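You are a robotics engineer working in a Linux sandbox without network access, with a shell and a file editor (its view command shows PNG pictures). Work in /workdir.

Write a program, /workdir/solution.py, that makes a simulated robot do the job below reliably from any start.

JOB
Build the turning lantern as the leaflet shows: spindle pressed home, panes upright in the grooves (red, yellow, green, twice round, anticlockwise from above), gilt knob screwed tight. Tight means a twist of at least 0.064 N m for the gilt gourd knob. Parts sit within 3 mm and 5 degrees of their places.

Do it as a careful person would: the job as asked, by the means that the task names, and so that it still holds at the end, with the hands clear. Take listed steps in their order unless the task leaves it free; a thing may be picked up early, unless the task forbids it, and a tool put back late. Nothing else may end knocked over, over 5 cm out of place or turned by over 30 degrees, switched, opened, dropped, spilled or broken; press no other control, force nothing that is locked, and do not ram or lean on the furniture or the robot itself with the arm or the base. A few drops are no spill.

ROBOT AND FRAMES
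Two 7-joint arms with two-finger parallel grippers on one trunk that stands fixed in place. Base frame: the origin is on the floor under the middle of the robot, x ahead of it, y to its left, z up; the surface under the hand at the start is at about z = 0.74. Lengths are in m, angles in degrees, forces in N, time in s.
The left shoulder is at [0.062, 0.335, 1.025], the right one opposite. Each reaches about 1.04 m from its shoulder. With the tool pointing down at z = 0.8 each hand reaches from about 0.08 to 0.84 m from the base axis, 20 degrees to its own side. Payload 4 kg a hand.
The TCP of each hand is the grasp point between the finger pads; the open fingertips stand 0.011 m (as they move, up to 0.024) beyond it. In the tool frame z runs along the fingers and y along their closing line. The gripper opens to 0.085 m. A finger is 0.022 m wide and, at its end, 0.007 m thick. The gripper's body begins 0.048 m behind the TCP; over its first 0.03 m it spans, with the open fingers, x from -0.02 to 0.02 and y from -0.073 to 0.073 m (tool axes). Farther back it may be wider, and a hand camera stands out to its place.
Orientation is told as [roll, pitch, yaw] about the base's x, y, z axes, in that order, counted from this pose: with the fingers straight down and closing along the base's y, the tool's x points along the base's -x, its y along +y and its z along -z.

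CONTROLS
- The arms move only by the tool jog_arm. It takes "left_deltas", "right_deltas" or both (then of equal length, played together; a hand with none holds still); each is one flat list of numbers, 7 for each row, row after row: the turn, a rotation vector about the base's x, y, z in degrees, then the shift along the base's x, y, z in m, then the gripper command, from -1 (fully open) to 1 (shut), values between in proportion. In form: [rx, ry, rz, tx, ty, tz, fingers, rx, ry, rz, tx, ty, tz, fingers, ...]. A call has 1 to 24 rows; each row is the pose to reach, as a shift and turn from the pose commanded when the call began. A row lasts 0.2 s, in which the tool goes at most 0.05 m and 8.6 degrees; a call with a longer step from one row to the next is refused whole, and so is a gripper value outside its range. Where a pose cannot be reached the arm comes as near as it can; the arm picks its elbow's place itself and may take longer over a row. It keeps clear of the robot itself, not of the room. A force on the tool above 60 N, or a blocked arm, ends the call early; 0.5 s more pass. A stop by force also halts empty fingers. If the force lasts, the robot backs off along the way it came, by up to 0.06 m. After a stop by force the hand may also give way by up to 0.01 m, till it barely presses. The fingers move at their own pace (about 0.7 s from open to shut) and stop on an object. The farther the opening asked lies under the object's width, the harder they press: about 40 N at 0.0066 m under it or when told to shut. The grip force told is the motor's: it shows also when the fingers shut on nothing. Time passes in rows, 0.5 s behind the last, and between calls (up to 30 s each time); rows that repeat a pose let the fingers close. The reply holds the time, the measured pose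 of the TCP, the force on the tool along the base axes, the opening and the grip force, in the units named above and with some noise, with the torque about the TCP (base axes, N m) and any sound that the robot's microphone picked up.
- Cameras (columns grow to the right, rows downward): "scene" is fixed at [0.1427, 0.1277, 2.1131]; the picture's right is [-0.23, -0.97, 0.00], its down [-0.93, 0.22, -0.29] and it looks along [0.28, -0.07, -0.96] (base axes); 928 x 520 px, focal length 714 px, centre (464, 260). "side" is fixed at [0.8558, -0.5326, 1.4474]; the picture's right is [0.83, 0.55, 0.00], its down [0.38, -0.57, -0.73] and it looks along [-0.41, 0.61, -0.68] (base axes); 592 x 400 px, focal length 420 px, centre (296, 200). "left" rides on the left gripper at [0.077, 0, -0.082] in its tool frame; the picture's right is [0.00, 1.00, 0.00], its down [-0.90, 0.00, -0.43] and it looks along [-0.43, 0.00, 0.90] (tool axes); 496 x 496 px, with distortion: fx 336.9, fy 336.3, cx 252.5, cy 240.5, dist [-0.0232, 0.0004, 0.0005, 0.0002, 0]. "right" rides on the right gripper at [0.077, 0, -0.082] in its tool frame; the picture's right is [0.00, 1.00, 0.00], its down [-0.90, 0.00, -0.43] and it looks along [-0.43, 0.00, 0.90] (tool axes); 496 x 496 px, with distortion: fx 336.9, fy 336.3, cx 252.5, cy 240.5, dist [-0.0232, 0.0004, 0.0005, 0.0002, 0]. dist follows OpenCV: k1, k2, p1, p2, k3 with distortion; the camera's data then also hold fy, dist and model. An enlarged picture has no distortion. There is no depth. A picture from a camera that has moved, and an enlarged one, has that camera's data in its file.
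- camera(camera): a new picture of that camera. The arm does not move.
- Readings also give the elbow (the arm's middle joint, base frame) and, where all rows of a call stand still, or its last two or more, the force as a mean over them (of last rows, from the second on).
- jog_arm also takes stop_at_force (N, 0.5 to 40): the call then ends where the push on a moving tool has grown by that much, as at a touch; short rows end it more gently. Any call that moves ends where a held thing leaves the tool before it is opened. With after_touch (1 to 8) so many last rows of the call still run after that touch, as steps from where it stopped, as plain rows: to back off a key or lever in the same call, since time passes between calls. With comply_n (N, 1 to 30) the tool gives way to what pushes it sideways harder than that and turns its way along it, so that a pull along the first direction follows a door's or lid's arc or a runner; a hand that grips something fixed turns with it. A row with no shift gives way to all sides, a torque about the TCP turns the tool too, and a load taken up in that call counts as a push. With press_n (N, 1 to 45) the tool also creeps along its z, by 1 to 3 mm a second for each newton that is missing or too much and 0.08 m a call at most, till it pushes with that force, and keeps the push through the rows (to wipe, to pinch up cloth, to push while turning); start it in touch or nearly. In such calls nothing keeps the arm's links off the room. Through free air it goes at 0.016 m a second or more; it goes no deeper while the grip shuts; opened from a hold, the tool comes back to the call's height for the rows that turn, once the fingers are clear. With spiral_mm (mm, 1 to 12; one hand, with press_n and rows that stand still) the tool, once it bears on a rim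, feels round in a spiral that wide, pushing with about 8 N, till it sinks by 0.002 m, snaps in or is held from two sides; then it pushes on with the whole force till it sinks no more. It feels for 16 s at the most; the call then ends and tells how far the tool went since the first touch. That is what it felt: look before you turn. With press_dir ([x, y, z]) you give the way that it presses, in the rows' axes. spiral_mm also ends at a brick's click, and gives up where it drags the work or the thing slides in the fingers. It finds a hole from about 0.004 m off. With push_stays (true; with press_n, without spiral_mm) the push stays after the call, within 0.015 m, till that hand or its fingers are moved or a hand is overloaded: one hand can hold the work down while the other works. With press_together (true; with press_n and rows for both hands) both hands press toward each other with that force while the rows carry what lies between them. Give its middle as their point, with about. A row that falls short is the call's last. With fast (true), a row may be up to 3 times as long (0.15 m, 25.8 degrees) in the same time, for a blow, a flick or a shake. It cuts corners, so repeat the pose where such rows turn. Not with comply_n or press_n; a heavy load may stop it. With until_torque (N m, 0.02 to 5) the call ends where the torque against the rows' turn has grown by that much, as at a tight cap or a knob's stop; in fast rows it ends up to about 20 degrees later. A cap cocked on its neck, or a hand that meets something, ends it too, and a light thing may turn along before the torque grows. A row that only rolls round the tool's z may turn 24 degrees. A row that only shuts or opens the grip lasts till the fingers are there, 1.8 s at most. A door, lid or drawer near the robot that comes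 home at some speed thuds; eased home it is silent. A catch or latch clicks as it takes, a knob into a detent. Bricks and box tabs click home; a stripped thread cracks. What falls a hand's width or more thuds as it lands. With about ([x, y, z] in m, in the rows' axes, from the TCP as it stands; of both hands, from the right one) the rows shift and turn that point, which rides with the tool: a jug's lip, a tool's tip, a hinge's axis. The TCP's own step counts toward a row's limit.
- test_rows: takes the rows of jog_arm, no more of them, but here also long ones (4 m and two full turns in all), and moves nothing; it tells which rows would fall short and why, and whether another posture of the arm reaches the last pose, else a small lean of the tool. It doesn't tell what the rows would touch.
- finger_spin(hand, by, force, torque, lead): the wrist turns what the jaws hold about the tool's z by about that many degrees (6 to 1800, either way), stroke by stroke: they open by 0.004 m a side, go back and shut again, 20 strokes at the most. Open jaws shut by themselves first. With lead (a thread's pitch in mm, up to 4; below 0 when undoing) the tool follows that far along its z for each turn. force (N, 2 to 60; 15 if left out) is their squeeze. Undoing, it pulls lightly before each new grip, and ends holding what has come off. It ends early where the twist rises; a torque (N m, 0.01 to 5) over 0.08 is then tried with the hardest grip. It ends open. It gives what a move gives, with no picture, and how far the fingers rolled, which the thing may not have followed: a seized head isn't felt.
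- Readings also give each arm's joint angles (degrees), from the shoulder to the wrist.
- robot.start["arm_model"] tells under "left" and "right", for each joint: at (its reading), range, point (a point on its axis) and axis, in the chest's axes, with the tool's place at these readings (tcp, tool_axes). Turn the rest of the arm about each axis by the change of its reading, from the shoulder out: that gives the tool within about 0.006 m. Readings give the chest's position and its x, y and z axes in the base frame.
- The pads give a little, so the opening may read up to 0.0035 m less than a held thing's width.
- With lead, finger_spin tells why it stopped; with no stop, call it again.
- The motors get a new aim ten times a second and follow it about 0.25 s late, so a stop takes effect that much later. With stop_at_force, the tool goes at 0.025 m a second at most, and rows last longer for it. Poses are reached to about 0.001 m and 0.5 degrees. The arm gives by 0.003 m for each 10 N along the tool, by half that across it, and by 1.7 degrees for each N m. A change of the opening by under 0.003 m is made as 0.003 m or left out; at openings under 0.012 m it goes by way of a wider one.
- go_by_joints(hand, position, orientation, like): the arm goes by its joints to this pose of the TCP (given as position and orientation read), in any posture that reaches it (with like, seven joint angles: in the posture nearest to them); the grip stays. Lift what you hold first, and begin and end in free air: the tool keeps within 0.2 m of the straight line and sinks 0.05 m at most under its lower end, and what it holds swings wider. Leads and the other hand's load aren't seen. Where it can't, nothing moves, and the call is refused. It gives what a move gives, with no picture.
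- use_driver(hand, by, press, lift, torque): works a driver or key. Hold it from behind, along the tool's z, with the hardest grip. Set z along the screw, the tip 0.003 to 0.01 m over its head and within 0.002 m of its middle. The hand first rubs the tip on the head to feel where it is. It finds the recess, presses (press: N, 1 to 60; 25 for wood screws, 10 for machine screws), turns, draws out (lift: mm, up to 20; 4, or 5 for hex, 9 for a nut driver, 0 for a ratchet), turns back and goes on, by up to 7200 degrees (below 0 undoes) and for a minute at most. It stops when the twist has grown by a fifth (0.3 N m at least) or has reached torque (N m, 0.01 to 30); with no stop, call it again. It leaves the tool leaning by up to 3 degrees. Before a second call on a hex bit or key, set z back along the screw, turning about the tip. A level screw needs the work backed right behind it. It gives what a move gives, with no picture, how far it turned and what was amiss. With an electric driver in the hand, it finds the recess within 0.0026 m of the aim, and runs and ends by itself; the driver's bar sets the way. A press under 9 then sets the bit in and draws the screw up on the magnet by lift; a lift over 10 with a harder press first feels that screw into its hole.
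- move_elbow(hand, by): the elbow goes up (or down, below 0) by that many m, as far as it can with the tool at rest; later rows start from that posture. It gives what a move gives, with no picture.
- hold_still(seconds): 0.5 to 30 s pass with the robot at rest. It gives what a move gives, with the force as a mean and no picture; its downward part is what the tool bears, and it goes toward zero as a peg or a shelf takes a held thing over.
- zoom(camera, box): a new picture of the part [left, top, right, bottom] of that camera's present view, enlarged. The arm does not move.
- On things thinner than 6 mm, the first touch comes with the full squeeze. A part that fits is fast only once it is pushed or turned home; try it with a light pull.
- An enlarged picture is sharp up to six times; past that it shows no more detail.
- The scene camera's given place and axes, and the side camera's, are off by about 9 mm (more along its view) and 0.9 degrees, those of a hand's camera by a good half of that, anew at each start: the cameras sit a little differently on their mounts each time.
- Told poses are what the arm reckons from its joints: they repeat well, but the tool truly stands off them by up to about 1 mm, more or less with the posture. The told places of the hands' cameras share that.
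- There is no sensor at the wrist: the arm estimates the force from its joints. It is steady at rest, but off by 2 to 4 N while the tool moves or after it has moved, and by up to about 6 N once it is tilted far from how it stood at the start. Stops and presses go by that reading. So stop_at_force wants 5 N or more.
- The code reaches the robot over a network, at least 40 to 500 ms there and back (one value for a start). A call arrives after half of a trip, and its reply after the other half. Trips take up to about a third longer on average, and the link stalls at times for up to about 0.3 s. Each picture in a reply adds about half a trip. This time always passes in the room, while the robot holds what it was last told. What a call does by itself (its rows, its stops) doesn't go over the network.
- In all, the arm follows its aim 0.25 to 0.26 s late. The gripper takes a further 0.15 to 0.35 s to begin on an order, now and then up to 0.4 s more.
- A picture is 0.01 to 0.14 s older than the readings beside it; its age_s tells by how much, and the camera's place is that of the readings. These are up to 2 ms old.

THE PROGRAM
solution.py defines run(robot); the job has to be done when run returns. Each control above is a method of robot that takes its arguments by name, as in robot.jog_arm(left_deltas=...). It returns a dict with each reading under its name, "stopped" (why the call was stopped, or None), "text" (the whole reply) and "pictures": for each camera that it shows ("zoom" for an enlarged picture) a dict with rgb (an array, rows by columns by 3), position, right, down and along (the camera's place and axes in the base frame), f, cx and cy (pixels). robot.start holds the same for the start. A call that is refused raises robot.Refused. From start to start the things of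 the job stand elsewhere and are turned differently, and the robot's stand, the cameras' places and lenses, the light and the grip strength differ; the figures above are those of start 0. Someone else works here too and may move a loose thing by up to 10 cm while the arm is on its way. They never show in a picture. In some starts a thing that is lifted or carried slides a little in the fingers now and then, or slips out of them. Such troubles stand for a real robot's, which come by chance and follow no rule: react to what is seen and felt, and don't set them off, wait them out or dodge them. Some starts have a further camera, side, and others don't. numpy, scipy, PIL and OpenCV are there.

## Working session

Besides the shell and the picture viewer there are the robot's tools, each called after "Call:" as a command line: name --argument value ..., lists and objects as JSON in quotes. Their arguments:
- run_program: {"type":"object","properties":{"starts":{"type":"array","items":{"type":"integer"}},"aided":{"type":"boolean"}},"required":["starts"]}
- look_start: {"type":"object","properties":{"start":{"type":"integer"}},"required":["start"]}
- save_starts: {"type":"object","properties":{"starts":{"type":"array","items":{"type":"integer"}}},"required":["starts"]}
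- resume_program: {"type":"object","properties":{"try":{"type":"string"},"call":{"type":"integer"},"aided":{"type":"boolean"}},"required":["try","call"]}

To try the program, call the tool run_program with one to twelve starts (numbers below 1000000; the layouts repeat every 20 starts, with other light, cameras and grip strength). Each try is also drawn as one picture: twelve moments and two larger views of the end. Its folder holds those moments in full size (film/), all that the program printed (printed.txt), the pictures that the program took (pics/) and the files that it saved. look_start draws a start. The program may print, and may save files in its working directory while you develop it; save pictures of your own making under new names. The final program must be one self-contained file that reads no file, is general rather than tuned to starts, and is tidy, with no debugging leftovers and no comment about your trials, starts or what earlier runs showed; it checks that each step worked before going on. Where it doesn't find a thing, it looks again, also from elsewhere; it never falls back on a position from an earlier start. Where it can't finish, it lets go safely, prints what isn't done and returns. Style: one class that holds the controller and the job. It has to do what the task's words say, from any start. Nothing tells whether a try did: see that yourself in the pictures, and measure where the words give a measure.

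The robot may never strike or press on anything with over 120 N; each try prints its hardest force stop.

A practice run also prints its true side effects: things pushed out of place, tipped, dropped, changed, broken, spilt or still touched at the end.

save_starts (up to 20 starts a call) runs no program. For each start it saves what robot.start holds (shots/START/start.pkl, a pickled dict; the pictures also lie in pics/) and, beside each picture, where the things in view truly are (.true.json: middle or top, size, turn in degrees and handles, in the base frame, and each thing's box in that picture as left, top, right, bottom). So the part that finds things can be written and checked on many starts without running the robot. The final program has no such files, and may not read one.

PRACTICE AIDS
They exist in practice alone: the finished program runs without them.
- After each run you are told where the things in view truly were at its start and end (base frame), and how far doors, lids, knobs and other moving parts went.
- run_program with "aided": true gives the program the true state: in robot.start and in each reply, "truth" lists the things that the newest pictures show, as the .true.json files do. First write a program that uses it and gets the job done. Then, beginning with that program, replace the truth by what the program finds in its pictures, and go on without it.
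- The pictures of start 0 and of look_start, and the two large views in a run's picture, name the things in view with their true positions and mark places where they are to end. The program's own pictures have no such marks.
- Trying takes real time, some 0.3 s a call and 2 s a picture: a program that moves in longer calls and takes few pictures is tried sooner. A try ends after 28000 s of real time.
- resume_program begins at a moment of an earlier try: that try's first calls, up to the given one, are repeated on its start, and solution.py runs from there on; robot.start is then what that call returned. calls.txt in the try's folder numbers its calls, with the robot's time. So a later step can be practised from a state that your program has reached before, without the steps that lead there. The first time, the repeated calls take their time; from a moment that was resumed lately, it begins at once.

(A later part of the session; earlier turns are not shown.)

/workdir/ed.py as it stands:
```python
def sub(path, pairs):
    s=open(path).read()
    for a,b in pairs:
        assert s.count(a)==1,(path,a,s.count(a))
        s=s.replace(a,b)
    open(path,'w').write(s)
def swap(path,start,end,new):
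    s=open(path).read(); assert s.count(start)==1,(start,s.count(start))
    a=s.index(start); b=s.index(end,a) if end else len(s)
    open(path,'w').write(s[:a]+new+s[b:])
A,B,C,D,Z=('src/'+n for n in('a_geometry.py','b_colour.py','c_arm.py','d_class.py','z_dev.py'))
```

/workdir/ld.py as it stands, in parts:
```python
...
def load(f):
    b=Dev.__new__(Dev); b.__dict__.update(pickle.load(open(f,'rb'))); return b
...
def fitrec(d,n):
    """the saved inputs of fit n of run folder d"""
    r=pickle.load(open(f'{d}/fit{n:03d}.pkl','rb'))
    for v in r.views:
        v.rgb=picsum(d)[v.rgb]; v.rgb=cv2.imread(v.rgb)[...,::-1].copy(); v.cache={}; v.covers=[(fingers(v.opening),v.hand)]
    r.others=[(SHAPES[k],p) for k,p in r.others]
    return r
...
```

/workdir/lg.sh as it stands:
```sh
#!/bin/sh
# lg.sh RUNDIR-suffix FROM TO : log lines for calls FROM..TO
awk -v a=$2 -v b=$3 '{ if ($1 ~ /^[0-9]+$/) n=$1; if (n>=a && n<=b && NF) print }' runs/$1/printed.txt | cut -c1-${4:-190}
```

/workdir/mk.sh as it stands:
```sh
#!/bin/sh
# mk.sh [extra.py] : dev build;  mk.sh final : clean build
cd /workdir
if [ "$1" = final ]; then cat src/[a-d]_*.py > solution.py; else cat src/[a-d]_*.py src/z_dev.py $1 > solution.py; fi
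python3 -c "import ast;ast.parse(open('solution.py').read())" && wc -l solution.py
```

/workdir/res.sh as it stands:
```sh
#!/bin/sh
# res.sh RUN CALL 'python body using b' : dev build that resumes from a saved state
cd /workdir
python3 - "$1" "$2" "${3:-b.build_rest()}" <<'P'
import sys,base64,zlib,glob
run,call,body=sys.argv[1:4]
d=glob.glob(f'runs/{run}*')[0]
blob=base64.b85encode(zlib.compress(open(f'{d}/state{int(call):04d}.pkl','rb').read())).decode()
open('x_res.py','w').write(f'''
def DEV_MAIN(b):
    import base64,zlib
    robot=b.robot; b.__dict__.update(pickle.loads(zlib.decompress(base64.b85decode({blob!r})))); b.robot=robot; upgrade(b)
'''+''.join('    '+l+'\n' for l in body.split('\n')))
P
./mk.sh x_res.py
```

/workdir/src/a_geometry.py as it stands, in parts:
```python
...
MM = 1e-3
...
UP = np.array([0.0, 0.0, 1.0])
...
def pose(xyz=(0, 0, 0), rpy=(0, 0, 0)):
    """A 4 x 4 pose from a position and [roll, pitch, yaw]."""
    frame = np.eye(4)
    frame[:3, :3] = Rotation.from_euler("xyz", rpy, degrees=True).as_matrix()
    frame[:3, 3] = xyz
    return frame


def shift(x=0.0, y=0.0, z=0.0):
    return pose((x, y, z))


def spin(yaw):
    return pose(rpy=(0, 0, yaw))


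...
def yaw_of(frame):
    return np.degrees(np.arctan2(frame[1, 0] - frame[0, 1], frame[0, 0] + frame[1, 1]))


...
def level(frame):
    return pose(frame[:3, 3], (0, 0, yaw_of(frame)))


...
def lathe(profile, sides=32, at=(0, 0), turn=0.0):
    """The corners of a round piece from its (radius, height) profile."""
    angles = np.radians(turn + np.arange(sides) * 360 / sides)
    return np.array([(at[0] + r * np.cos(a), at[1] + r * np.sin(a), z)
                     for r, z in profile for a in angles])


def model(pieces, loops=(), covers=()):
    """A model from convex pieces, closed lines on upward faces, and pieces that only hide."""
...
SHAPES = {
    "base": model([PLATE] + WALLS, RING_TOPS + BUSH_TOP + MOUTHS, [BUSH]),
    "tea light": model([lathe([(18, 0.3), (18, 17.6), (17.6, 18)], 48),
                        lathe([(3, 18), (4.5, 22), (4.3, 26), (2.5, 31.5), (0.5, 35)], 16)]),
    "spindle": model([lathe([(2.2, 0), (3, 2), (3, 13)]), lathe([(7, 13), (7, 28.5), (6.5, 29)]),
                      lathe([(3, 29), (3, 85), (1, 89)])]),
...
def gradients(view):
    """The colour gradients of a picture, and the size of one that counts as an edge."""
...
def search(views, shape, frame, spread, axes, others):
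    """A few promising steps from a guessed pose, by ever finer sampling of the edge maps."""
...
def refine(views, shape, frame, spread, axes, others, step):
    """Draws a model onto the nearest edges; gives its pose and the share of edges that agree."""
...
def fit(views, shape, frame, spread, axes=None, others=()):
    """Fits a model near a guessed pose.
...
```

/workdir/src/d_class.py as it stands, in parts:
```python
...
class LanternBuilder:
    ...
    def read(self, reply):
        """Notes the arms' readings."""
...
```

```bash
cd /workdir && nproc && cat > t_tea.py <<'E'
import sys,glob,collections,random
exec(open('ld.py').read())
from multiprocessing import Pool
cases=[]
for d in sorted(glob.glob('runs/035*')+glob.glob('runs/038*')+glob.glob('runs/025*')):
    for f in sorted(glob.glob(d+'/fit0[0-6]*.pkl')):
        r=pickle.load(open(f,'rb'))
        if r.kind=='tea light' and r.result.support>.4 and r.spread[1]!=1 and r.spread[0]!=6: cases.append((d,int(f[-7:-4]),r.held,r.spread[2]))
random.seed(1); random.shuffle(cases); cases=cases[:120]
RS=[fitrec(d,n) for d,n,_,_ in cases]
pickle.dump((cases,RS),open('/tmp/tea.pkl','wb'))
print(len(RS))
E
python3 t_tea.py && cat > t_tea2.py <<'E'
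exec(open('ld.py').read())
from multiprocessing import Pool
cases,RS=pickle.load(open('/tmp/tea.pkl','rb'))
for r in RS:
    for v in r.views: gradients(v)
def make(p): return model([lathe([(p['rb'],p['zb']),(p['r'],p['zc']),(p['rt'],p['zt'])],48),lathe([(p['f0'],p['zt']),(p['f1'],p['z1']),(p['f2'],p['z2']),(p['f3'],p['z3']),(p['f4'],p['z4'])],16)])
def one(a):
    i,p=a; r=RS[i]; sh=make(p)
    sp=np.array(r.spread,float)*(MM,MM,MM,1,1,1)
    if not r.held and sp[2]>0: sp[2]=.3*MM; st=r.result.step*0; st[:2]=0
    else: st=r.result.step.copy()
    ax=r.guess if r.axes is None else r.axes
    f=refine(r.views,sh,r.guess,sp,ax,r.others,st)
    return f.support
if __name__=='__main__':
  with Pool() as P:
    idx=range(0,120,2)
    def score(p): return np.mean(P.map(one,[(i,p) for i in idx]))
    p=dict(rb=18,zb=.3,r=18,zc=17.2,rt=17.5,zt=18,f0=3,f1=4.5,z1=22,f2=4.3,z2=26,f3=2.5,z3=31.5,f4=.5,z4=35)
    steps=dict(r=.2,rt=.2,rb=.2,zt=.3,zb=.3,zc=.4,f0=.4,f1=.3,f2=.3,f3=.3,z1=1,z2=1,z3=1,z4=.5,f4=.3)
    best=score(p); print(best,flush=True)
    for rd in range(2):
        for k in steps:
            for d in (1,-1):
                while True:
                    q=dict(p); q[k]=round(p[k]+d*steps[k]/2**rd,3)
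                    if q['zc']>=q['zt'] or q['rt']>q['r'] or q['f4']<=0: break
                    s=score(q)
                    if s>best+5e-4: best,p=s,q
                    else: break
        print(round(best,3),p,flush=True)
E
time timeout 570 python3 t_tea2.py
```

```text
2
120
0.5786696336596845
0.675 {'rb': 18, 'zb': -0.3, 'r': 18, 'zc': 17.2, 'rt': 17.7, 'zt': 17.7, 'f0': 3, 'f1': 4.2, 'z1': 22, 'f2': 4.0, 'z2': 27.0, 'f3': 2.5, 'z3': 31.5, 'f4': 0.2, 'z4': 34.5}
0.707 {'rb': 18, 'zb': -0.6, 'r': 18, 'zc': 17.2, 'rt': 17.7, 'zt': 17.55, 'f0': 2.6, 'f1': 4.2, 'z1': 22, 'f2': 3.85, 'z2': 27.5, 'f3': 2.2, 'z3': 31.0, 'f4': 0.05, 'z4': 34.5}
real	1m16.008s
user	2m16.520s
sys	0m1.096s
```

```bash
cd /workdir && cat > t_tea3.py <<'E'
exec(open('ld.py').read())
from multiprocessing import Pool
cases,RS=pickle.load(open('/tmp/tea.pkl','rb'))
extra=[('runs/038_start68',26),('runs/038_start72',32),('runs/038_start68',24),('runs/038_start72',30),('runs/038_start72',25)]
RS+=[fitrec(*e) for e in extra]
FL=[(2.6,17.6),(4.2,22),(3.85,27.5),(2.2,31),(0.2,34.5)]
V={'old':SHAPES['tea light'],
'a':model([lathe([(18,0),(18,17.2),(17.7,17.55)],48),lathe(FL,16)]),
'b':model([lathe([(17.9,0),(17.9,17.5)],48),lathe(FL,16)]),
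'c':model([lathe([(18,-.5),(18,17.2),(17.7,17.55)],48),lathe(FL,16)]),
'd':model([lathe([(17.9,0),(17.9,17),(17.5,17.6)],48),lathe(FL,16)]),
}
def one(a):
    i,k=a; r=RS[i]
    f=fit(r.views,V[k],r.guess,r.spread,r.axes,r.others); return (f.support,*(f.step*(1e3,1e3,1e3,1,1,1)))
if __name__=='__main__':
  with Pool() as P:
    typ=np.array([2 if r.held else 1 if r.spread[2] else 0 for r in RS])
    for k in V:
        a=np.array(P.map(one,[(i,k) for i in range(len(RS))]))
        print(k,*[f"| {n} sup {np.percentile(a[typ==t,0],[0,10,50]).round(2)} z {np.percentile(a[typ==t,3],[0,50,100]).round(1)}" for t,n in enumerate(('table','seat','held'))]); print('   ',a[-5:,[0,3]].round(2).tolist(),flush=True)
E
time timeout 570 python3 t_tea3.py
```

```text
old | table sup [0.48 0.67 0.71] z [0. 0. 0.] | seat sup [0.46 0.57 0.6 ] z [-11.   -1.2  -0.2] | held sup [0.42 0.53 0.6 ] z [-2.1  0.   0.6]
    [[0.46, -3.53], [0.54, -2.58], [0.46, -0.7], [0.42, -2.07], [0.48, 0.0]]
real	9m30.038s
user	0m29.881s
sys	0m10.856s
```

```bash
cd /workdir && pkill -f t_tea3; free -m | head -2; python3 - <<'E'
s=open('t_tea3.py').read()
s=s.replace("  with Pool() as P:\n","  if 1:\n").replace("P.map(one,[(i,k) for i in range(len(RS))])","[one((i,k)) for i in range(len(RS))]").replace("return (f.support,","[v.cache.clear() for v in r.views]; return (f.support,").replace("for k in V:","for k in sys.argv[1]:")
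open('t_tea3.py','w').write(s)
E
(timeout 400 python3 t_tea3.py ab > /tmp/o1 2>&1 & timeout 400 python3 t_tea3.py cd > /tmp/o2 2>&1; wait; cat /tmp/o1 /tmp/o2)
```

```text
               total        used        free      shared  buff/cache   available
Mem:            3984         279        3791          13          74        3705
a | table sup [0.56 0.7  0.81] z [0. 0. 0.] | seat sup [0.57 0.65 0.72] z [-10.4  -0.4   0.6] | held sup [0.52 0.63 0.7 ] z [-2.2  0.4  1. ]
    [[0.57, -3.05], [0.66, -2.55], [0.55, -0.36], [0.52, -2.18], [0.56, 0.0]]
b | table sup [0.58 0.74 0.82] z [ 0. -0.  0.] | seat sup [0.56 0.66 0.76] z [-11.6  -0.4   0.7] | held sup [0.52 0.61 0.68] z [-2.3  0.5  1.1]
    [[0.56, -3.29], [0.64, -3.79], [0.54, -0.15], [0.52, -2.33], [0.58, -0.0]]
c | table sup [0.55 0.73 0.81] z [0. 0. 0.] | seat sup [0.57 0.67 0.75] z [-10.4  -0.3   1. ] | held sup [0.55 0.66 0.71] z [-2.5  0.1  0.7]
    [[0.57, -3.01], [0.66, -2.47], [0.58, -0.68], [0.55, -2.55], [0.56, -0.0]]
d | table sup [0.47 0.54 0.64] z [0. 0. 0.] | seat sup [0.54 0.61 0.65] z [-9.1  0.5  1.6] | held sup [0.54 0.63 0.7 ] z [-1.9  1.   1.7]
    [[0.6, -2.18], [0.54, -0.28], [0.57, 0.12], [0.54, -1.87], [0.6, -0.0]]
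```

```bash
cd /workdir && for d in runs/025_* runs/035_* runs/038_*; do echo "$(basename $d) $(awk '/INSTALL spindle/{exit} /jog/ && / g[1-9][0-9] /{for(i=1;i<=NF;i++) if($i ~ /^w[0-9]/ && $i!=l){printf "%s ",$i; l=$i}} /HELD/ && n++%2==0{printf "(%s) ", $8}' $d/printed.txt | sed 's/|[^)]*//g')"; done; ./lg.sh 038_start72 50 65 190;  ./lg.sh 038_start68 35 50 190
```

```text
025_start40 (-0.2) (-0.1) (-0.3) 
025_start41 (-0.2) (-0.4) (-0.3) 
025_start42 (0.3) (0.1) (0.1) 
025_start43 (-0.1) (-0.1) (-0.2) 
025_start44 (-0.2) (-0.1) (0.4) 
025_start45 (0.4) (0.3) (0.0) 
025_start46 (-0.3) (-0.5) (-0.4) 
025_start47 (-0.0) (0.0) (0.2) 
025_start48 (-0.2) (-0.2) (-0.2) 
025_start49 (0.2) (-0.1) (0.1) 
025_start50 (-0.2) (-0.1) (-0.2) 
025_start52 (0.2) (-0.0) (-0.1) 
035_start51 w34.0 (-0.1) w34.5 (-0.0) (0.0) 
035_start53 w34.4 (0.2) (0.3) w34.8 (0.3) 
035_start54 w34.4 (0.3) (0.3) w34.7 (0.3) 
035_start55 w34.4 (0.6) (0.7) (0.6) 
035_start56 w34.7 (0.2) w34.5 (0.2) w34.0 (0.2) 
035_start57 w34.4 (-0.3) w34.8 (-0.3) w34.4 (0.0) 
035_start58 w34.0 (0.1) w34.3 (-0.0) (-0.0) 
035_start59 w34.4 (-0.0) (-0.8) w34.0 (-0.8) 
035_start60 w34.9 (-0.1) w34.4 (-0.2) w34.9 (-0.2) 
035_start61 w34.4 (-0.2) w34.0 (-0.3) (-0.2) 
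035_start62 w34.4 (-0.4) (-0.5) (0.0) 
035_start63 w34.6 (-0.2) (-0.2) (0.2) 
038_start64 
038_start68 w32.8 (0.4) 
038_start71 w34.3 (-0.1) w33.9 (-0.1) w33.5 
038_start72 w33.2 w34.0 w33.7 (-0.5) w33.2 (0.3) 
  50  119.4   jog r 2  [416.1 -549.0 804.4|-0.1 -0.1 165.1] w52.0 g0 F [-0.6, 1.5, -1.2] j3 -12 j7 5 
  51  121.6   jog r 8 {'stop_at_force': 9} [415.6 -548.3 772.6|-0.1 -0.2 165.1] w52.0 g0 F [0.1, 0.8, 0.0] j3 -10 j7 4 
  52  123.7   jog r 2  [415.9 -548.8 773.1|-0.2 0.3 164.7] w34.0 g32 F [0.5, 1.5, -0.7] j3 -10 j7 4 
  53  125.3   jog r 5  [415.9 -548.3 796.6|-0.2 0.3 164.7] w34.0 g32 F [0.4, 0.1, -1.1] j3 -11 j7 5 
  54  130.7   jog r 22  [511.1 -37.6 822.2|0.2 -0.2 -119.8] w33.7 g32 F [-0.6, 0.5, -0.1] j3 -32 j7 4 
  55  131.9   jog r 3 {'stop_at_force': 7} [510.9 -36.8 819.1|-0.1 0.2 -119.3] w33.7 g32 F [-0.2, 0.2, 0.1] j3 -33 j7 5 
  56  131.9   fit#29 base [495.8 -63.9 740.0|0.0 0.0 60.3] step [-0.5, 0.1, 0.0, 0.0, -0.0, 0.0] sup 0.72 t0.3
  57  131.9   fit#30 tea light HELD [1.6 -0.5 -34.5|0.2 -0.4 -165.0] step [1.7, -0.4, -2.1, -0.3, 0.3, 0.0] sup 0.42 t0.3
  57  131.9   fit#31 tea light HELD [1.9 -0.4 -35.0|0.2 -0.4 -165.0] step [2.1, -0.2, 10.3, -0.3, 0.4, 0.0] sup 0.44 t0.3
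  58  134.4   jog r 3  [511.2 -37.2 801.9|0.2 -0.2 -119.8] w33.7 g32 F [-1.0, 0.7, 1.4] j3 -31 j7 4 
  59  136.6   jog r 8 {'stop_at_force': 7} [512.3 -36.6 789.1|0.5 -0.6 -119.9] w33.7 g32 F [0.1, -0.2, -0.1] j3 -30 j7 3 
  60  137.9   jog r 2  [512.2 -36.6 789.1|0.5 -0.6 -119.9] w46.4 g0 F [0.1, -0.3, -0.1] j3 -30 j7 3 
  61  138.9   jog r 2  [512.0 -35.7 834.6|0.5 -0.5 -119.9] w46.4 g0 F [0.0, -0.2, 0.2] j3 -32 j7 5 
  62  138.9   fit#32 tea light [512.1 -38.4 752.4|-1.9 -0.6 75.1] step [-0.1, -1.6, -2.6, -1.9, -0.6, 0.0] sup 0.54 t0.4
  63  140.5   jog r 2  [512.1 -34.7 879.4|0.5 -0.5 -119.9] w46.4 g0 F [1.0, 0.1, 0.4] j3 -33 j7 7 
  64  140.5   fit#33 base [495.8 -63.8 740.0|0.0 0.0 60.2] step [0.0, 0.1, 0.0, -0.0, -0.0, -0.1] sup 0.80 t0.3
  65  140.5   fit#34 tea light [512.3 -38.3 752.0|-2.6 -0.4 75.1] step [-0.0, -1.7, -11.0, -2.6, -0.4, 0.0] sup 0.58 t0.4
  65  140.5 TROUBLE the tea light does not sit in its seat @ check_seat < check_seat < install < install
  35  101.3   jog l 2  [274.1 96.5 805.4|0.0 0.2 -150.2] w52.5 g0 F [-0.4, 0.2, 1.1] j3 -20 j7 -99 
  36  103.7   jog l 8 {'stop_at_force': 9} [274.1 96.2 772.5|0.0 0.1 -149.7] w52.5 g0 F [1.2, -0.9, 1.4] j3 -14 j7 -103 
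  37  105.9   jog l 2  [274.3 96.2 773.0|0.1 0.1 -149.7] w32.8 g23 F [1.3, -0.8, 1.7] j3 -14 j7 -103 
  38  107.7   jog l 5  [274.3 96.2 796.7|0.1 0.1 -149.7] w32.8 g24 F [-0.6, -0.7, 0.6] j3 -18 j7 -100 
  39  111.3   jog l 14  [507.3 -78.9 821.9|0.1 -0.3 -105.6] w32.8 g23 F [-0.6, 0.5, 0.2] j3 -10 j7 -122 
  40  112.7   jog l 3 {'stop_at_force': 7} [506.4 -79.7 819.8|-0.3 0.1 -105.6] w32.8 g24 F [1.2, -0.1, 1.3] j3 -10 j7 -122 
  41  112.7   fit#23 base [516.2 -50.1 740.0|0.0 0.0 14.5] step [1.2, -0.1, -0.0, -0.0, 0.0, 0.2] sup 0.69 t0.3
  42  112.7   fit#24 tea light HELD [0.7 0.4 -33.1|0.3 0.1 150.0] step [0.7, 0.5, -0.7, -0.3, 0.0, -0.0] sup 0.46 t0.3
  42  112.7   fit#25 tea light HELD [1.6 0.2 -34.0|-0.1 0.6 150.0] step [1.2, 0.3, 11.4, -0.2, -0.6, 0.0] sup 0.47 t0.3
  43  115.8   jog l 3  [508.3 -77.6 799.7|0.4 0.0 -105.6] w32.8 g24 F [0.2, 0.4, 1.2] j3 -9 j7 -122 
  44  118.2   jog l 8 {'stop_at_force': 7} [507.6 -78.7 788.0|0.5 -0.1 -105.7] w32.8 g23 F [0.6, -2.8, 1.1] j3 -10 j7 -123 
  45  119.9   jog l 2  [507.6 -78.3 787.8|0.5 -0.1 -105.7] w44.7 g0 F [-0.3, -0.8, 1.5] j3 -10 j7 -123 
  46  121.1   jog l 2  [507.3 -78.6 833.2|0.6 -0.1 -105.7] w44.7 g0 F [-0.6, -1.1, 0.6] j3 -10 j7 -123 
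  47  121.1   fit#26 tea light [507.4 -81.2 751.5|-0.5 0.3 44.3] step [-2.2, -1.0, -3.5, -0.5, 0.3, 0.0] sup 0.46 t0.4
  48  123.0   jog l 2  [506.5 -77.8 878.1|0.5 -0.1 -105.7] w44.7 g0 F [-0.9, -0.5, 1.3] j3 -10 j7 -122 
  49  123.0   fit#27 base [516.1 -50.0 740.0|0.0 0.0 14.5] step [-0.1, 0.1, 0.0, 0.0, 0.0, 0.0] sup 0.78 t0.3
  50  123.0   fit#28 tea light [506.8 -81.4 750.4|-0.1 2.4 44.3] step [-2.6, -0.9, -12.6, -0.1, 2.4, 0.0] sup 0.57 t0.4
  50  123.0 TROUBLE the tea light does not sit in its seat @ check_seat < check_seat < install < install
```

```bash
cd /workdir && cat > t_sq.py <<'E'
exec(open('ld.py').read())
FL=[(2.6,17.6),(4.2,22),(3.85,27.5),(2.2,31),(0.2,34.5)]
def mk(sx,sy,turn): 
    R=spin(turn)[:3,:3]; M=R@np.diag([sx,sy,1])@R.T
    return model([lathe([(18,0),(18,17.2),(17.7,17.55)],48)@M,lathe(FL,16)@M])
def probe(d,n,z,closing=None):
    r=fitrec(d,n); fr=r.result.pose.copy()
    if z is not None:
        ray=fr[:3,3]+.018*UP-r.views[0].frame[:3,3]; fr=level(shift(*ray*(z-fr[2,3])/ray[2])@fr)
    cl=yaw_of(r.views[0].hand) if closing is None else closing
    turn=cl-yaw_of(fr); res=[]
    for sx in (.97,.985,1,1.015,1.03):
        for sy in (.92,.94,.96,.98,1,1.02):
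            f=refine(r.views[:1],mk(sx,sy,turn),fr,np.array([2e-3,2e-3,1e-5,0,0,0]),fr,r.others,np.zeros(6)); res.append((round(f.support,2),sx,sy))
    print(d[5:],n,'held' if r.held else '',sorted(res)[::-1][:3],'round:',[x[0] for x in res if x[1:]==(1,1)],flush=True)
D='runs/038_start68'
probe(D,21,.74); probe(D,26,.7547); probe(D,28,.7547,-105.7); probe(D,35,.7547,-105.7)
D='runs/038_start72'
probe(D,21,.74); probe(D,27,.74); probe(D,32,.7547); probe(D,35,.7547,-119.9)
for D in ('runs/035_start60','runs/035_start61'):
    for f in sorted(glob.glob(D+'/fit0[0-4]*.pkl')):
        r=pickle.load(open(f,'rb'))
        if r.kind=='tea light' and not r.held and r.spread[2]==4: probe(D,int(f[-7:-4]),.7547)
E
timeout 500 python3 t_sq.py
```

```text
038_start68 21  [(0.83, 1.015, 1), (0.78, 1, 1), (0.73, 1.03, 1)] round: [0.78]
038_start68 26  [(0.71, 1, 0.96), (0.64, 1.015, 0.96), (0.63, 0.985, 0.96)] round: [0.41]
038_start68 28  [(0.72, 1.015, 0.96), (0.71, 1, 0.96), (0.68, 0.985, 0.96)] round: [0.48]
038_start68 35  [(0.71, 1, 0.96), (0.69, 1.015, 0.96), (0.59, 0.985, 0.96)] round: [0.39]
038_start72 21  [(0.8, 1, 1), (0.74, 0.985, 1), (0.72, 1.015, 1)] round: [0.8]
038_start72 27  [(0.61, 1, 1), (0.61, 0.985, 1), (0.59, 1, 0.98)] round: [0.61]
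038_start72 32  [(0.48, 1, 1), (0.46, 1.015, 1), (0.44, 1, 0.98)] round: [0.48]
038_start72 35  [(0.44, 1, 0.98), (0.43, 1, 1), (0.41, 1, 1.02)] round: [0.43]
035_start60 26  [(0.68, 1, 1), (0.66, 1.015, 1), (0.66, 0.985, 1)] round: [0.68]
035_start60 32  [(0.61, 1.015, 1), (0.61, 1, 1), (0.58, 0.985, 1)] round: [0.61]
035_start60 39  [(0.69, 1.015, 1), (0.64, 1, 1), (0.61, 0.985, 1)] round: [0.64]
035_start61 26  [(0.65, 1, 1), (0.62, 1.015, 1), (0.61, 0.985, 1)] round: [0.65]
035_start61 32  [(0.62, 1.015, 1), (0.61, 1, 1), (0.6, 0.985, 1)] round: [0.61]
035_start61 38  [(0.69, 1.015, 1), (0.65, 1, 1), (0.64, 0.985, 1)] round: [0.65]
```

```bash
cd /workdir && python3 - <<'E'
from ed import *
sub(A,[('''    "tea light": model([lathe([(18, 0.3), (18, 17.6), (17.6, 18)], 48),
                        lathe([(3, 18), (4.5, 22), (4.3, 26), (2.5, 31.5), (0.5, 35)], 16)]),
''','''    "tea light": model([lathe([(18, 0), (18, 17.2), (17.7, 17.55)], 48),
                        lathe([(2.6, 17.55), (4.2, 22), (3.85, 27.5), (2.2, 31), (0.2, 34.5)], 16)]),
''')])
E
./res.sh 038_start68 32 'arm=b.arms[0]; part=min(b.all("tea light"),key=lambda t:where(t)[0,3]); plan=GRASPS["tea light"]
hand=pose((.2743,.0964,.740),(0,0,-150))@plan.hands[0]
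part.local=pose((.2743,.0964,.740))
b.travel(arm,raised(hand,.035),.052)
b.measure([b.look_at(arm,part,margin=.025)],part,(5,5,0,0,0,0))
for w in (36.5,36,35.5,35,34.5,34,33,32,30):
    print("ASK",w)
    b.move(arm,hand,step=.01)
    b.set_opening(arm,w*MM); b.call("hold_still",seconds=0.5); b.set_opening(arm,.052); b.move(arm,raised(hand,.035),step=.02)
    b.measure([b.look_at(arm,part,margin=.025)],part,(5,5,0,0,0,0))'
```

```text
2171 solution.py
```

Call:
resume_program --try "038_start68" --call 32

```text
start 68: the program ran to its end; ended at 151 s after 44 calls; force stops 0; side effects: none; picture: runs/039_start68/film.png
truly, at the start (base frame, m): lantern base middle [0.516, -0.05, 0.758], turned 164.0 degrees; battery tea light middle [0.275, 0.097, 0.757], turned -48.0 degrees; battery tea light middle [0.492, 0.161, 0.757], turned 7.0 degrees; battery tea light middle [0.371, 0.157, 0.757], turned -54.0 degrees; paper carp wheel middle [0.288, -0.16, 0.768], turned 103.0 degrees; grooved lantern post middle [0.518, 0.376, 0.818], turned -96.0 degrees; grooved lantern post middle [0.513, 0.321, 0.818], turned -96.0 degrees; grooved lantern post middle [0.508, 0.267, 0.818], turned -96.0 degrees; grooved lantern post middle [0.578, 0.37, 0.818], turned -96.0 degrees; grooved lantern post middle [0.573, 0.316, 0.818], turned -96.0 degrees; grooved lantern post middle [0.567, 0.261, 0.818], turned -96.0 degrees; red lantern pane middle [0.386, -0.226, 0.798], turned -96.0 degrees; yellow lantern pane middle [0.375, -0.322, 0.798], turned -96.0 degrees; green lantern pane middle [0.44, -0.232, 0.798], turned -96.0 degrees; red lantern pane middle [0.43, -0.328, 0.798], turned -96.0 degrees; yellow lantern pane middle [0.495, -0.238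, 0.798], turned -96.0 degrees
truly, at the end (base frame, m): lantern base middle [0.516, -0.05, 0.758], turned 164.0 degrees; battery tea light middle [0.276, 0.096, 0.758], turned -49.0 degrees; battery tea light middle [0.492, 0.161, 0.757], turned 7.0 degrees; battery tea light middle [0.371, 0.157, 0.757], turned -54.0 degrees; paper carp wheel middle [0.288, -0.16, 0.768], turned 103.0 degrees; grooved lantern post middle [0.518, 0.376, 0.818], turned -96.0 degrees; grooved lantern post middle [0.513, 0.321, 0.818], turned -96.0 degrees; grooved lantern post middle [0.508, 0.267, 0.818], turned -96.0 degrees; grooved lantern post middle [0.578, 0.37, 0.818], turned -96.0 degrees; grooved lantern post middle [0.573, 0.316, 0.818], turned -96.0 degrees; grooved lantern post middle [0.567, 0.261, 0.818], turned -96.0 degrees; red lantern pane middle [0.386, -0.226, 0.798], turned -96.0 degrees; yellow lantern pane middle [0.375, -0.322, 0.798], turned -96.0 degrees; green lantern pane middle [0.44, -0.232, 0.798], turned -96.0 degrees; red lantern pane middle [0.43, -0.328, 0.798], turned -96.0 degrees; yellow lantern pane middle [0.495, -0.238, 0.798], turned -96.0 degrees
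```

```bash
cd /workdir && grep -A7 ASK runs/039_start68/printed.txt | grep "ASK\|hol \|fit#\|jog l 2 .* g[1-9]" | cut -c1-150; python3 - <<'E'
s=open('/workdir/t_sq.py').read()
s=s[:s.index("D='runs/038_start68'")]
open('/workdir/t_sq.py','w').write(s+'''
if __name__=='__main__':
  for D in sys.argv[1:]:
    for f in sorted(glob.glob(f'runs/{D}/fit*.pkl')):
        r=pickle.load(open(f,'rb'))
        if r.kind=='tea light' and not r.held and r.result.support>.3: probe('runs/'+D,int(f[-7:-4]),.7547 if r.spread[2] else .74)
''')
E
timeout 300 python3 t_sq.py 039_start68
```

```text
ASK 36.5
  37   97.3   hol r 0 {'seconds': 0.5} [459.9 -400.0 1099.5|0.1 0.0 89.9] w85.3 g0 F [0.2, -0.2, 0.7] j3 -7 j7 -81 
  40  100.2   fit#22 tea light [274.0 96.2 740.0|0.0 0.0 0.0] step [-0.3, -0.2, 0.0, -0.0, -0.0, 0.0] sup 0.73 t0.3
ASK 36
  43  105.4   hol r 0 {'seconds': 0.5} [460.0 -400.0 1099.5|0.1 0.0 89.9] w85.3 g0 F [0.1, -0.3, 0.7] j3 -7 j7 -81 
  46  108.3   fit#23 tea light [274.0 96.7 740.0|0.0 0.0 0.0] step [-0.3, 0.3, 0.0, 0.0, 0.0, 0.0] sup 0.79 t0.3
ASK 35.5
  49  113.6   hol r 0 {'seconds': 0.5} [460.0 -400.0 1099.5|0.1 0.0 89.9] w85.3 g0 F [-0.1, -0.3, 0.7] j3 -7 j7 -81 
  52  116.5   fit#24 tea light [274.4 95.7 740.0|0.0 0.0 0.0] step [0.1, -0.7, 0.0, 0.0, 0.0, -0.0] sup 0.73 t0.3
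ASK 35
  55  122.0   hol r 0 {'seconds': 0.5} [460.0 -400.0 1099.5|0.1 0.0 89.9] w85.3 g0 F [0.2, -0.2, 0.4] j3 -7 j7 -81 
  58  124.9   fit#25 tea light [274.3 95.9 740.0|0.0 0.0 0.0] step [-0.0, -0.5, -0.0, -0.0, -0.0, 0.0] sup 0.78 t0.3
ASK 34.5
  60  128.9   jog l 2  [274.4 97.0 772.3|-0.2 -0.1 -150.2] w34.9 g2 F [0.7, -0.1, 0.2] j3 -16 j7 -104 
  61  130.1   hol r 0 {'seconds': 0.5} [460.0 -400.0 1099.5|0.1 0.0 89.9] w85.3 g0 F [-0.3, -0.4, 0.4] j3 -7 j7 -81 
  64  133.1   fit#26 tea light [274.0 96.9 740.0|0.0 0.0 0.0] step [-0.3, 0.5, 0.0, -0.0, 0.0, 0.0] sup 0.81 t0.3
ASK 34
  66  137.3   jog l 2  [274.4 96.0 772.7|-0.1 0.0 -149.6] w34.9 g2 F [0.7, -0.9, 2.6] j3 -15 j7 -103 
  67  138.6   hol r 0 {'seconds': 0.5} [460.0 -400.0 1099.5|0.1 0.0 89.9] w85.3 g0 F [-0.2, -0.5, 0.5] j3 -7 j7 -81 
  70  141.7   fit#27 tea light [274.2 95.9 740.0|0.0 0.0 0.0] step [-0.1, -0.5, 0.0, -0.0, -0.0, 0.0] sup 0.79 t0.3
ASK 33
  72  146.5   jog l 2  [274.6 96.0 772.5|-0.1 0.0 -150.2] w34.9 g6 F [0.4, 0.4, 0.9] j3 -16 j7 -103 
  73  147.7   hol r 0 {'seconds': 0.5} [460.0 -400.0 1099.5|0.1 0.0 89.9] w85.3 g0 F [-0.3, -0.1, 0.4] j3 -7 j7 -81 
  76  150.7   fit#28 tea light [274.8 95.3 740.0|0.0 0.0 0.0] step [0.5, -1.1, 0.0, -0.0, -0.0, -0.0] sup 0.73 t0.3
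ASK 32
039_start68 21  [(0.83, 1, 1), (0.82, 1.015, 1), (0.72, 1.03, 1)] round: [0.83]
039_start68 22  [(0.82, 1.015, 1), (0.74, 1, 1.02), (0.74, 1, 1)] round: [0.74]
039_start68 23  [(0.82, 1.015, 1), (0.78, 1, 1), (0.72, 1.03, 1)] round: [0.78]
039_start68 24  [(0.83, 1.015, 1), (0.74, 1, 1.02), (0.73, 1.03, 1)] round: [0.73]
039_start68 25  [(0.83, 1.015, 1), (0.78, 1, 1), (0.73, 1.03, 1)] round: [0.78]
039_start68 26  [(0.82, 1.015, 1), (0.81, 1, 1), (0.72, 1.03, 1)] round: [0.81]
039_start68 27  [(0.83, 1.015, 1), (0.78, 1, 1), (0.73, 1, 1.02)] round: [0.78]
039_start68 28  [(0.83, 1.015, 1), (0.74, 1.03, 1), (0.74, 1, 1.02)] round: [0.73]
```

```bash
cd /workdir && python3 - <<'E'
import re,glob,collections,numpy as np
G=collections.defaultdict(list)
for d in sorted(glob.glob('runs/035*')+glob.glob('runs/025*')+glob.glob('runs/02[0]*')+glob.glob('runs/019*')):
    kind=None
    for l in open(d+'/printed.txt'):
        m=re.search(r'INSTALL (.*)',l)
        if m: kind=m[1].strip()
        m=re.search(r'jog [lr] 2  .* w([\d.]+)(?: g(\d+))?',l)
        if m and kind and (m[2] is None or int(m[2])>5): G[kind].append((float(m[1]),int(m[2] or -1)))
nom={'tea light':(30,36),'spindle':(4,8),'wheel':(16,21),'post':(12,16),'pane':(0,5),'roof':(22,27),'knob':(25,30)}
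for k,v in G.items():
    a=np.array(v); a=a[(a[:,0]>nom[k][0])&(a[:,0]<nom[k][1])]
    print(k,len(a),dict(sorted(collections.Counter(a[:,0].tolist()).items())),'force',np.percentile(a[a[:,1]>0,1],[0,50,100]))
E
./res.sh 038_start68 32 'b.limit=900; arm=b.arms[0]; part=min(b.all("tea light"),key=lambda t:where(t)[0,3]); plan=GRASPS["tea light"]
hand=pose((.2743,.0964,.740),(0,0,-150))@plan.hands[0]
part.local=pose((.2743,.0964,.740))
b.travel(arm,raised(hand,.035),.052)
for w in (32.5,32,31,30,29,28):
    print("ASK",w)
    b.move(arm,hand,step=.01)
    b.set_opening(arm,w*MM); b.move(arm,raised(hand,.03),raised(hand,.0),step=.005); b.set_opening(arm,.052); b.move(arm,raised(hand,.035),step=.02)
    b.measure([b.look_at(arm,part,margin=.025)],part,(5,5,0,0,0,0))'
```

```text
tea light 129 {34.0: 5, 34.1: 1, 34.3: 32, 34.4: 35, 34.5: 15, 34.6: 7, 34.7: 11, 34.8: 10, 34.9: 13} force [17.  24.5 36. ]
spindle 100 {5.9: 19, 6.0: 56, 6.1: 25} force [27. 34. 39.]
wheel 43 {18.0: 2, 19.1: 7, 19.2: 12, 19.3: 2, 19.4: 2, 19.5: 6, 19.6: 10, 19.7: 2} force [22.  28.5 41. ]
post 502 {14.7: 136, 14.8: 241, 14.9: 125} force [18. 24. 30.]
pane 274 {2.6: 20, 2.7: 74, 2.8: 54, 2.9: 119, 3.0: 7} force [23. 31. 36.]
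roof 77 {25.5: 22, 25.6: 37, 25.7: 18} force [24.  35.5 40. ]
knob 114 {27.5: 17, 27.6: 30, 27.7: 13, 27.8: 2, 27.9: 5, 28.0: 10, 28.1: 34, 28.2: 3} force [22. 35. 40.]
2170 solution.py
```

Call:
resume_program --try "038_start68" --call 32

```text
start 68: the program ran to its end; ended at 157 s after 37 calls; force stops 0; side effects: none; picture: runs/040_start68/film.png
truly, at the start (base frame, m): lantern base middle [0.516, -0.05, 0.758], turned 164.0 degrees; battery tea light middle [0.275, 0.097, 0.757], turned -48.0 degrees; battery tea light middle [0.492, 0.161, 0.757], turned 7.0 degrees; battery tea light middle [0.371, 0.157, 0.757], turned -54.0 degrees; paper carp wheel middle [0.288, -0.16, 0.768], turned 103.0 degrees; grooved lantern post middle [0.518, 0.376, 0.818], turned -96.0 degrees; grooved lantern post middle [0.513, 0.321, 0.818], turned -96.0 degrees; grooved lantern post middle [0.508, 0.267, 0.818], turned -96.0 degrees; grooved lantern post middle [0.578, 0.37, 0.818], turned -96.0 degrees; grooved lantern post middle [0.573, 0.316, 0.818], turned -96.0 degrees; grooved lantern post middle [0.567, 0.261, 0.818], turned -96.0 degrees; red lantern pane middle [0.386, -0.226, 0.798], turned -96.0 degrees; yellow lantern pane middle [0.375, -0.322, 0.798], turned -96.0 degrees; green lantern pane middle [0.44, -0.232, 0.798], turned -96.0 degrees; red lantern pane middle [0.43, -0.328, 0.798], turned -96.0 degrees; yellow lantern pane middle [0.495, -0.238, 0.798], turned -96.0 degrees
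truly, at the end (base frame, m): lantern base middle [0.516, -0.05, 0.758], turned 164.0 degrees; battery tea light middle [0.275, 0.098, 0.758], turned -50.0 degrees; battery tea light middle [0.492, 0.161, 0.757], turned 7.0 degrees; battery tea light middle [0.371, 0.157, 0.757], turned -54.0 degrees; paper carp wheel middle [0.288, -0.16, 0.768], turned 103.0 degrees; grooved lantern post middle [0.518, 0.376, 0.818], turned -96.0 degrees; grooved lantern post middle [0.513, 0.321, 0.818], turned -96.0 degrees; grooved lantern post middle [0.508, 0.267, 0.818], turned -96.0 degrees; grooved lantern post middle [0.578, 0.37, 0.818], turned -96.0 degrees; grooved lantern post middle [0.573, 0.316, 0.818], turned -96.0 degrees; grooved lantern post middle [0.567, 0.261, 0.818], turned -96.0 degrees; red lantern pane middle [0.386, -0.226, 0.798], turned -96.0 degrees; yellow lantern pane middle [0.375, -0.322, 0.798], turned -96.0 degrees; green lantern pane middle [0.44, -0.232, 0.798], turned -96.0 degrees; red lantern pane middle [0.43, -0.328, 0.798], turned -96.0 degrees; yellow lantern pane middle [0.495, -0.238, 0.798], turned -96.0 degrees
```

```bash
cd /workdir; grep -A8 ASK runs/040_start68/printed.txt | cut -c1-150 | head -80; python3 t_sq.py 040_start68
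```

```text
ASK 32.5
  34   93.5   jog l 5  [274.8 96.5 772.6|0.1 0.1 -149.9] w52.5 g0 F [0.8, 0.3, 1.7] j3 -14 j7 -102 
  35   95.3   jog l 2  [274.7 96.5 772.6|0.1 0.1 -149.9] w34.9 g7 F [0.7, 0.4, 1.9] j3 -14 j7 -102 
  36   98.8   jog l 14  [274.3 96.1 772.7|-0.4 0.1 -150.4] w34.9 g8 F [-0.4, -0.4, 1.2] j3 -15 j7 -103 
  37  100.4   jog l 2  [274.3 96.0 772.7|-0.3 0.2 -150.4] w52.1 g0 F [-0.2, -0.5, 1.2] j3 -15 j7 -103 
  38  101.8   jog l 3  [274.3 95.9 807.2|0.1 0.1 -149.9] w52.1 g0 F [0.4, 0.0, 0.1] j3 -20 j7 -100 
  39  101.8   fit#21 tea light [273.8 95.3 740.0|0.0 0.0 0.0] step [-0.5, -1.1, 0.0, -0.0, 0.0, -0.0] sup 0.72 t0.3
ASK 32
  40  104.2   jog l 5  [274.4 96.5 772.4|0.1 -0.3 -149.9] w52.1 g0 F [0.8, -0.2, 0.7] j3 -15 j7 -102 
  41  105.8   jog l 2  [274.4 96.5 772.1|-0.0 -0.4 -149.9] w34.4 g12 F [0.1, 0.0, 0.1] j3 -15 j7 -102 
  42  109.5   jog l 15  [274.1 96.7 772.4|0.0 0.1 -150.0] w34.4 g12 F [-0.1, 0.1, 1.9] j3 -14 j7 -102 
  43  111.1   jog l 2  [274.2 96.6 772.5|0.0 0.1 -150.0] w52.7 g0 F [-0.2, 0.1, 2.1] j3 -14 j7 -102 
  44  112.5   jog l 3  [274.4 96.1 807.9|0.1 0.1 -150.0] w52.7 g0 F [1.1, -0.8, 0.4] j3 -21 j7 -100 
  45  112.5   fit#22 tea light [273.7 95.9 740.0|0.0 0.0 0.0] step [-0.6, -0.5, 0.0, -0.0, -0.0, -0.0] sup 0.71 t0.3
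ASK 31
  46  114.9   jog l 5  [273.7 97.0 771.9|0.0 0.1 -150.0] w52.7 g0 F [-0.7, 0.1, 1.4] j3 -15 j7 -104 
  47  116.5   jog l 2  [273.8 96.9 772.2|0.0 0.1 -150.0] w34.4 g17 F [0.5, 0.2, 1.8] j3 -15 j7 -104 
  48  120.2   jog l 15  [275.0 96.3 772.2|0.0 0.1 -150.0] w34.4 g17 F [0.2, -0.1, 1.3] j3 -15 j7 -103 
  49  121.8   jog l 2  [274.9 96.3 772.2|0.0 0.1 -150.0] w52.5 g0 F [0.2, -0.2, 1.4] j3 -15 j7 -103 
  50  123.1   jog l 3  [274.3 96.9 807.2|0.0 -0.3 -150.0] w52.5 g0 F [-0.4, -1.1, 0.8] j3 -22 j7 -100 
  51  123.1   fit#23 tea light [274.9 96.1 740.0|0.0 0.0 0.0] step [0.6, -0.3, -0.0, -0.0, -0.0, -0.0] sup 0.74 t0.3
ASK 30
  52  125.6   jog l 5  [273.9 96.0 772.4|0.0 0.1 -149.9] w52.5 g0 F [0.3, -1.0, 1.5] j3 -15 j7 -104 
  53  127.3   jog l 2  [274.0 95.9 772.7|0.0 0.1 -149.9] w34.4 g24 F [0.2, -1.1, 1.7] j3 -15 j7 -104 
  54  130.9   jog l 14  [274.8 96.1 772.7|0.0 0.1 -150.0] w34.4 g24 F [1.4, -0.3, 2.4] j3 -15 j7 -103 
  55  132.7   jog l 2  [274.7 96.2 772.7|0.0 0.1 -149.9] w52.1 g0 F [1.1, -0.1, 1.6] j3 -15 j7 -103 
  56  134.0   jog l 3  [273.6 97.0 807.2|0.0 0.1 -150.0] w52.1 g0 F [-0.5, -0.1, 1.4] j3 -22 j7 -102 
  57  134.0   fit#24 tea light [275.2 96.6 740.0|0.0 0.0 0.0] step [0.9, 0.2, 0.0, 0.0, -0.0, -0.0] sup 0.79 t0.3
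ASK 29
  58  136.5   jog l 5  [274.7 96.3 772.0|-0.1 0.0 -150.4] w52.1 g0 F [0.3, -1.2, 1.8] j3 -16 j7 -105 
  59  138.7   jog l 2  [274.9 96.4 772.4|-0.1 -0.5 -150.4] w33.6 g25 F [-0.4, -0.5, 0.9] j3 -17 j7 -104 
  60  142.5   jog l 15  [274.3 95.8 772.5|-0.1 0.1 -149.9] w33.6 g25 F [-0.3, -0.1, 1.4] j3 -16 j7 -105 
  61  144.0   jog l 2  [274.3 95.8 772.5|-0.1 0.1 -149.9] w52.5 g0 F [-0.1, 0.1, 1.5] j3 -16 j7 -105 
  62  145.5   jog l 3  [273.6 96.8 807.1|0.0 0.1 -149.9] w52.5 g0 F [-0.6, -0.5, 0.0] j3 -21 j7 -101 
  63  145.5   fit#25 tea light [274.9 95.7 740.0|0.0 0.0 0.0] step [0.6, -0.7, -0.0, 0.0, -0.0, -0.0] sup 0.72 t0.3
ASK 28
  64  148.0   jog l 5  [274.7 96.7 772.0|-0.1 0.1 -149.9] w52.5 g0 F [0.6, 0.5, 0.4] j3 -15 j7 -104 
  65  150.2   jog l 2  [275.0 96.3 772.6|0.0 0.1 -149.9] w33.2 g26 F [0.4, 0.7, 0.0] j3 -15 j7 -104 
  66  153.8   jog l 14  [274.2 96.8 772.4|0.0 0.1 -149.9] w33.2 g26 F [-0.6, -1.3, 1.4] j3 -16 j7 -105 
  67  155.3   jog l 2  [274.2 96.7 772.4|0.0 0.1 -149.9] w52.1 g0 F [-0.6, -1.1, 1.1] j3 -16 j7 -105 
  68  156.7   jog l 3  [273.8 96.3 806.7|0.1 -0.2 -150.2] w52.1 g0 F [-0.6, -0.6, -0.1] j3 -22 j7 -101 
  69  156.7   fit#26 tea light [274.1 97.4 740.0|0.0 0.0 0.0] step [-0.2, 1.0, 0.0, 0.0, -0.0, 0.0] sup 0.55 t0.3
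                                                                                                                                                      
040_start68 21  [(0.82, 1.015, 1), (0.73, 1.03, 1), (0.73, 1, 1.02)] round: [0.71]
040_start68 22  [(0.81, 1.015, 1), (0.75, 1, 1.02), (0.73, 1.03, 1)] round: [0.71]
040_start68 23  [(0.82, 1.015, 1), (0.74, 1, 1), (0.73, 1.03, 1)] round: [0.74]
040_start68 24  [(0.83, 1.015, 1), (0.79, 1, 1), (0.73, 1.03, 1)] round: [0.79]
040_start68 25  [(0.85, 1.015, 0.98), (0.77, 1, 0.98), (0.74, 1.03, 0.98)] round: [0.71]
040_start68 26  [(0.79, 1, 0.98), (0.78, 1.015, 0.96), (0.73, 1, 0.96)] round: [0.56]
```

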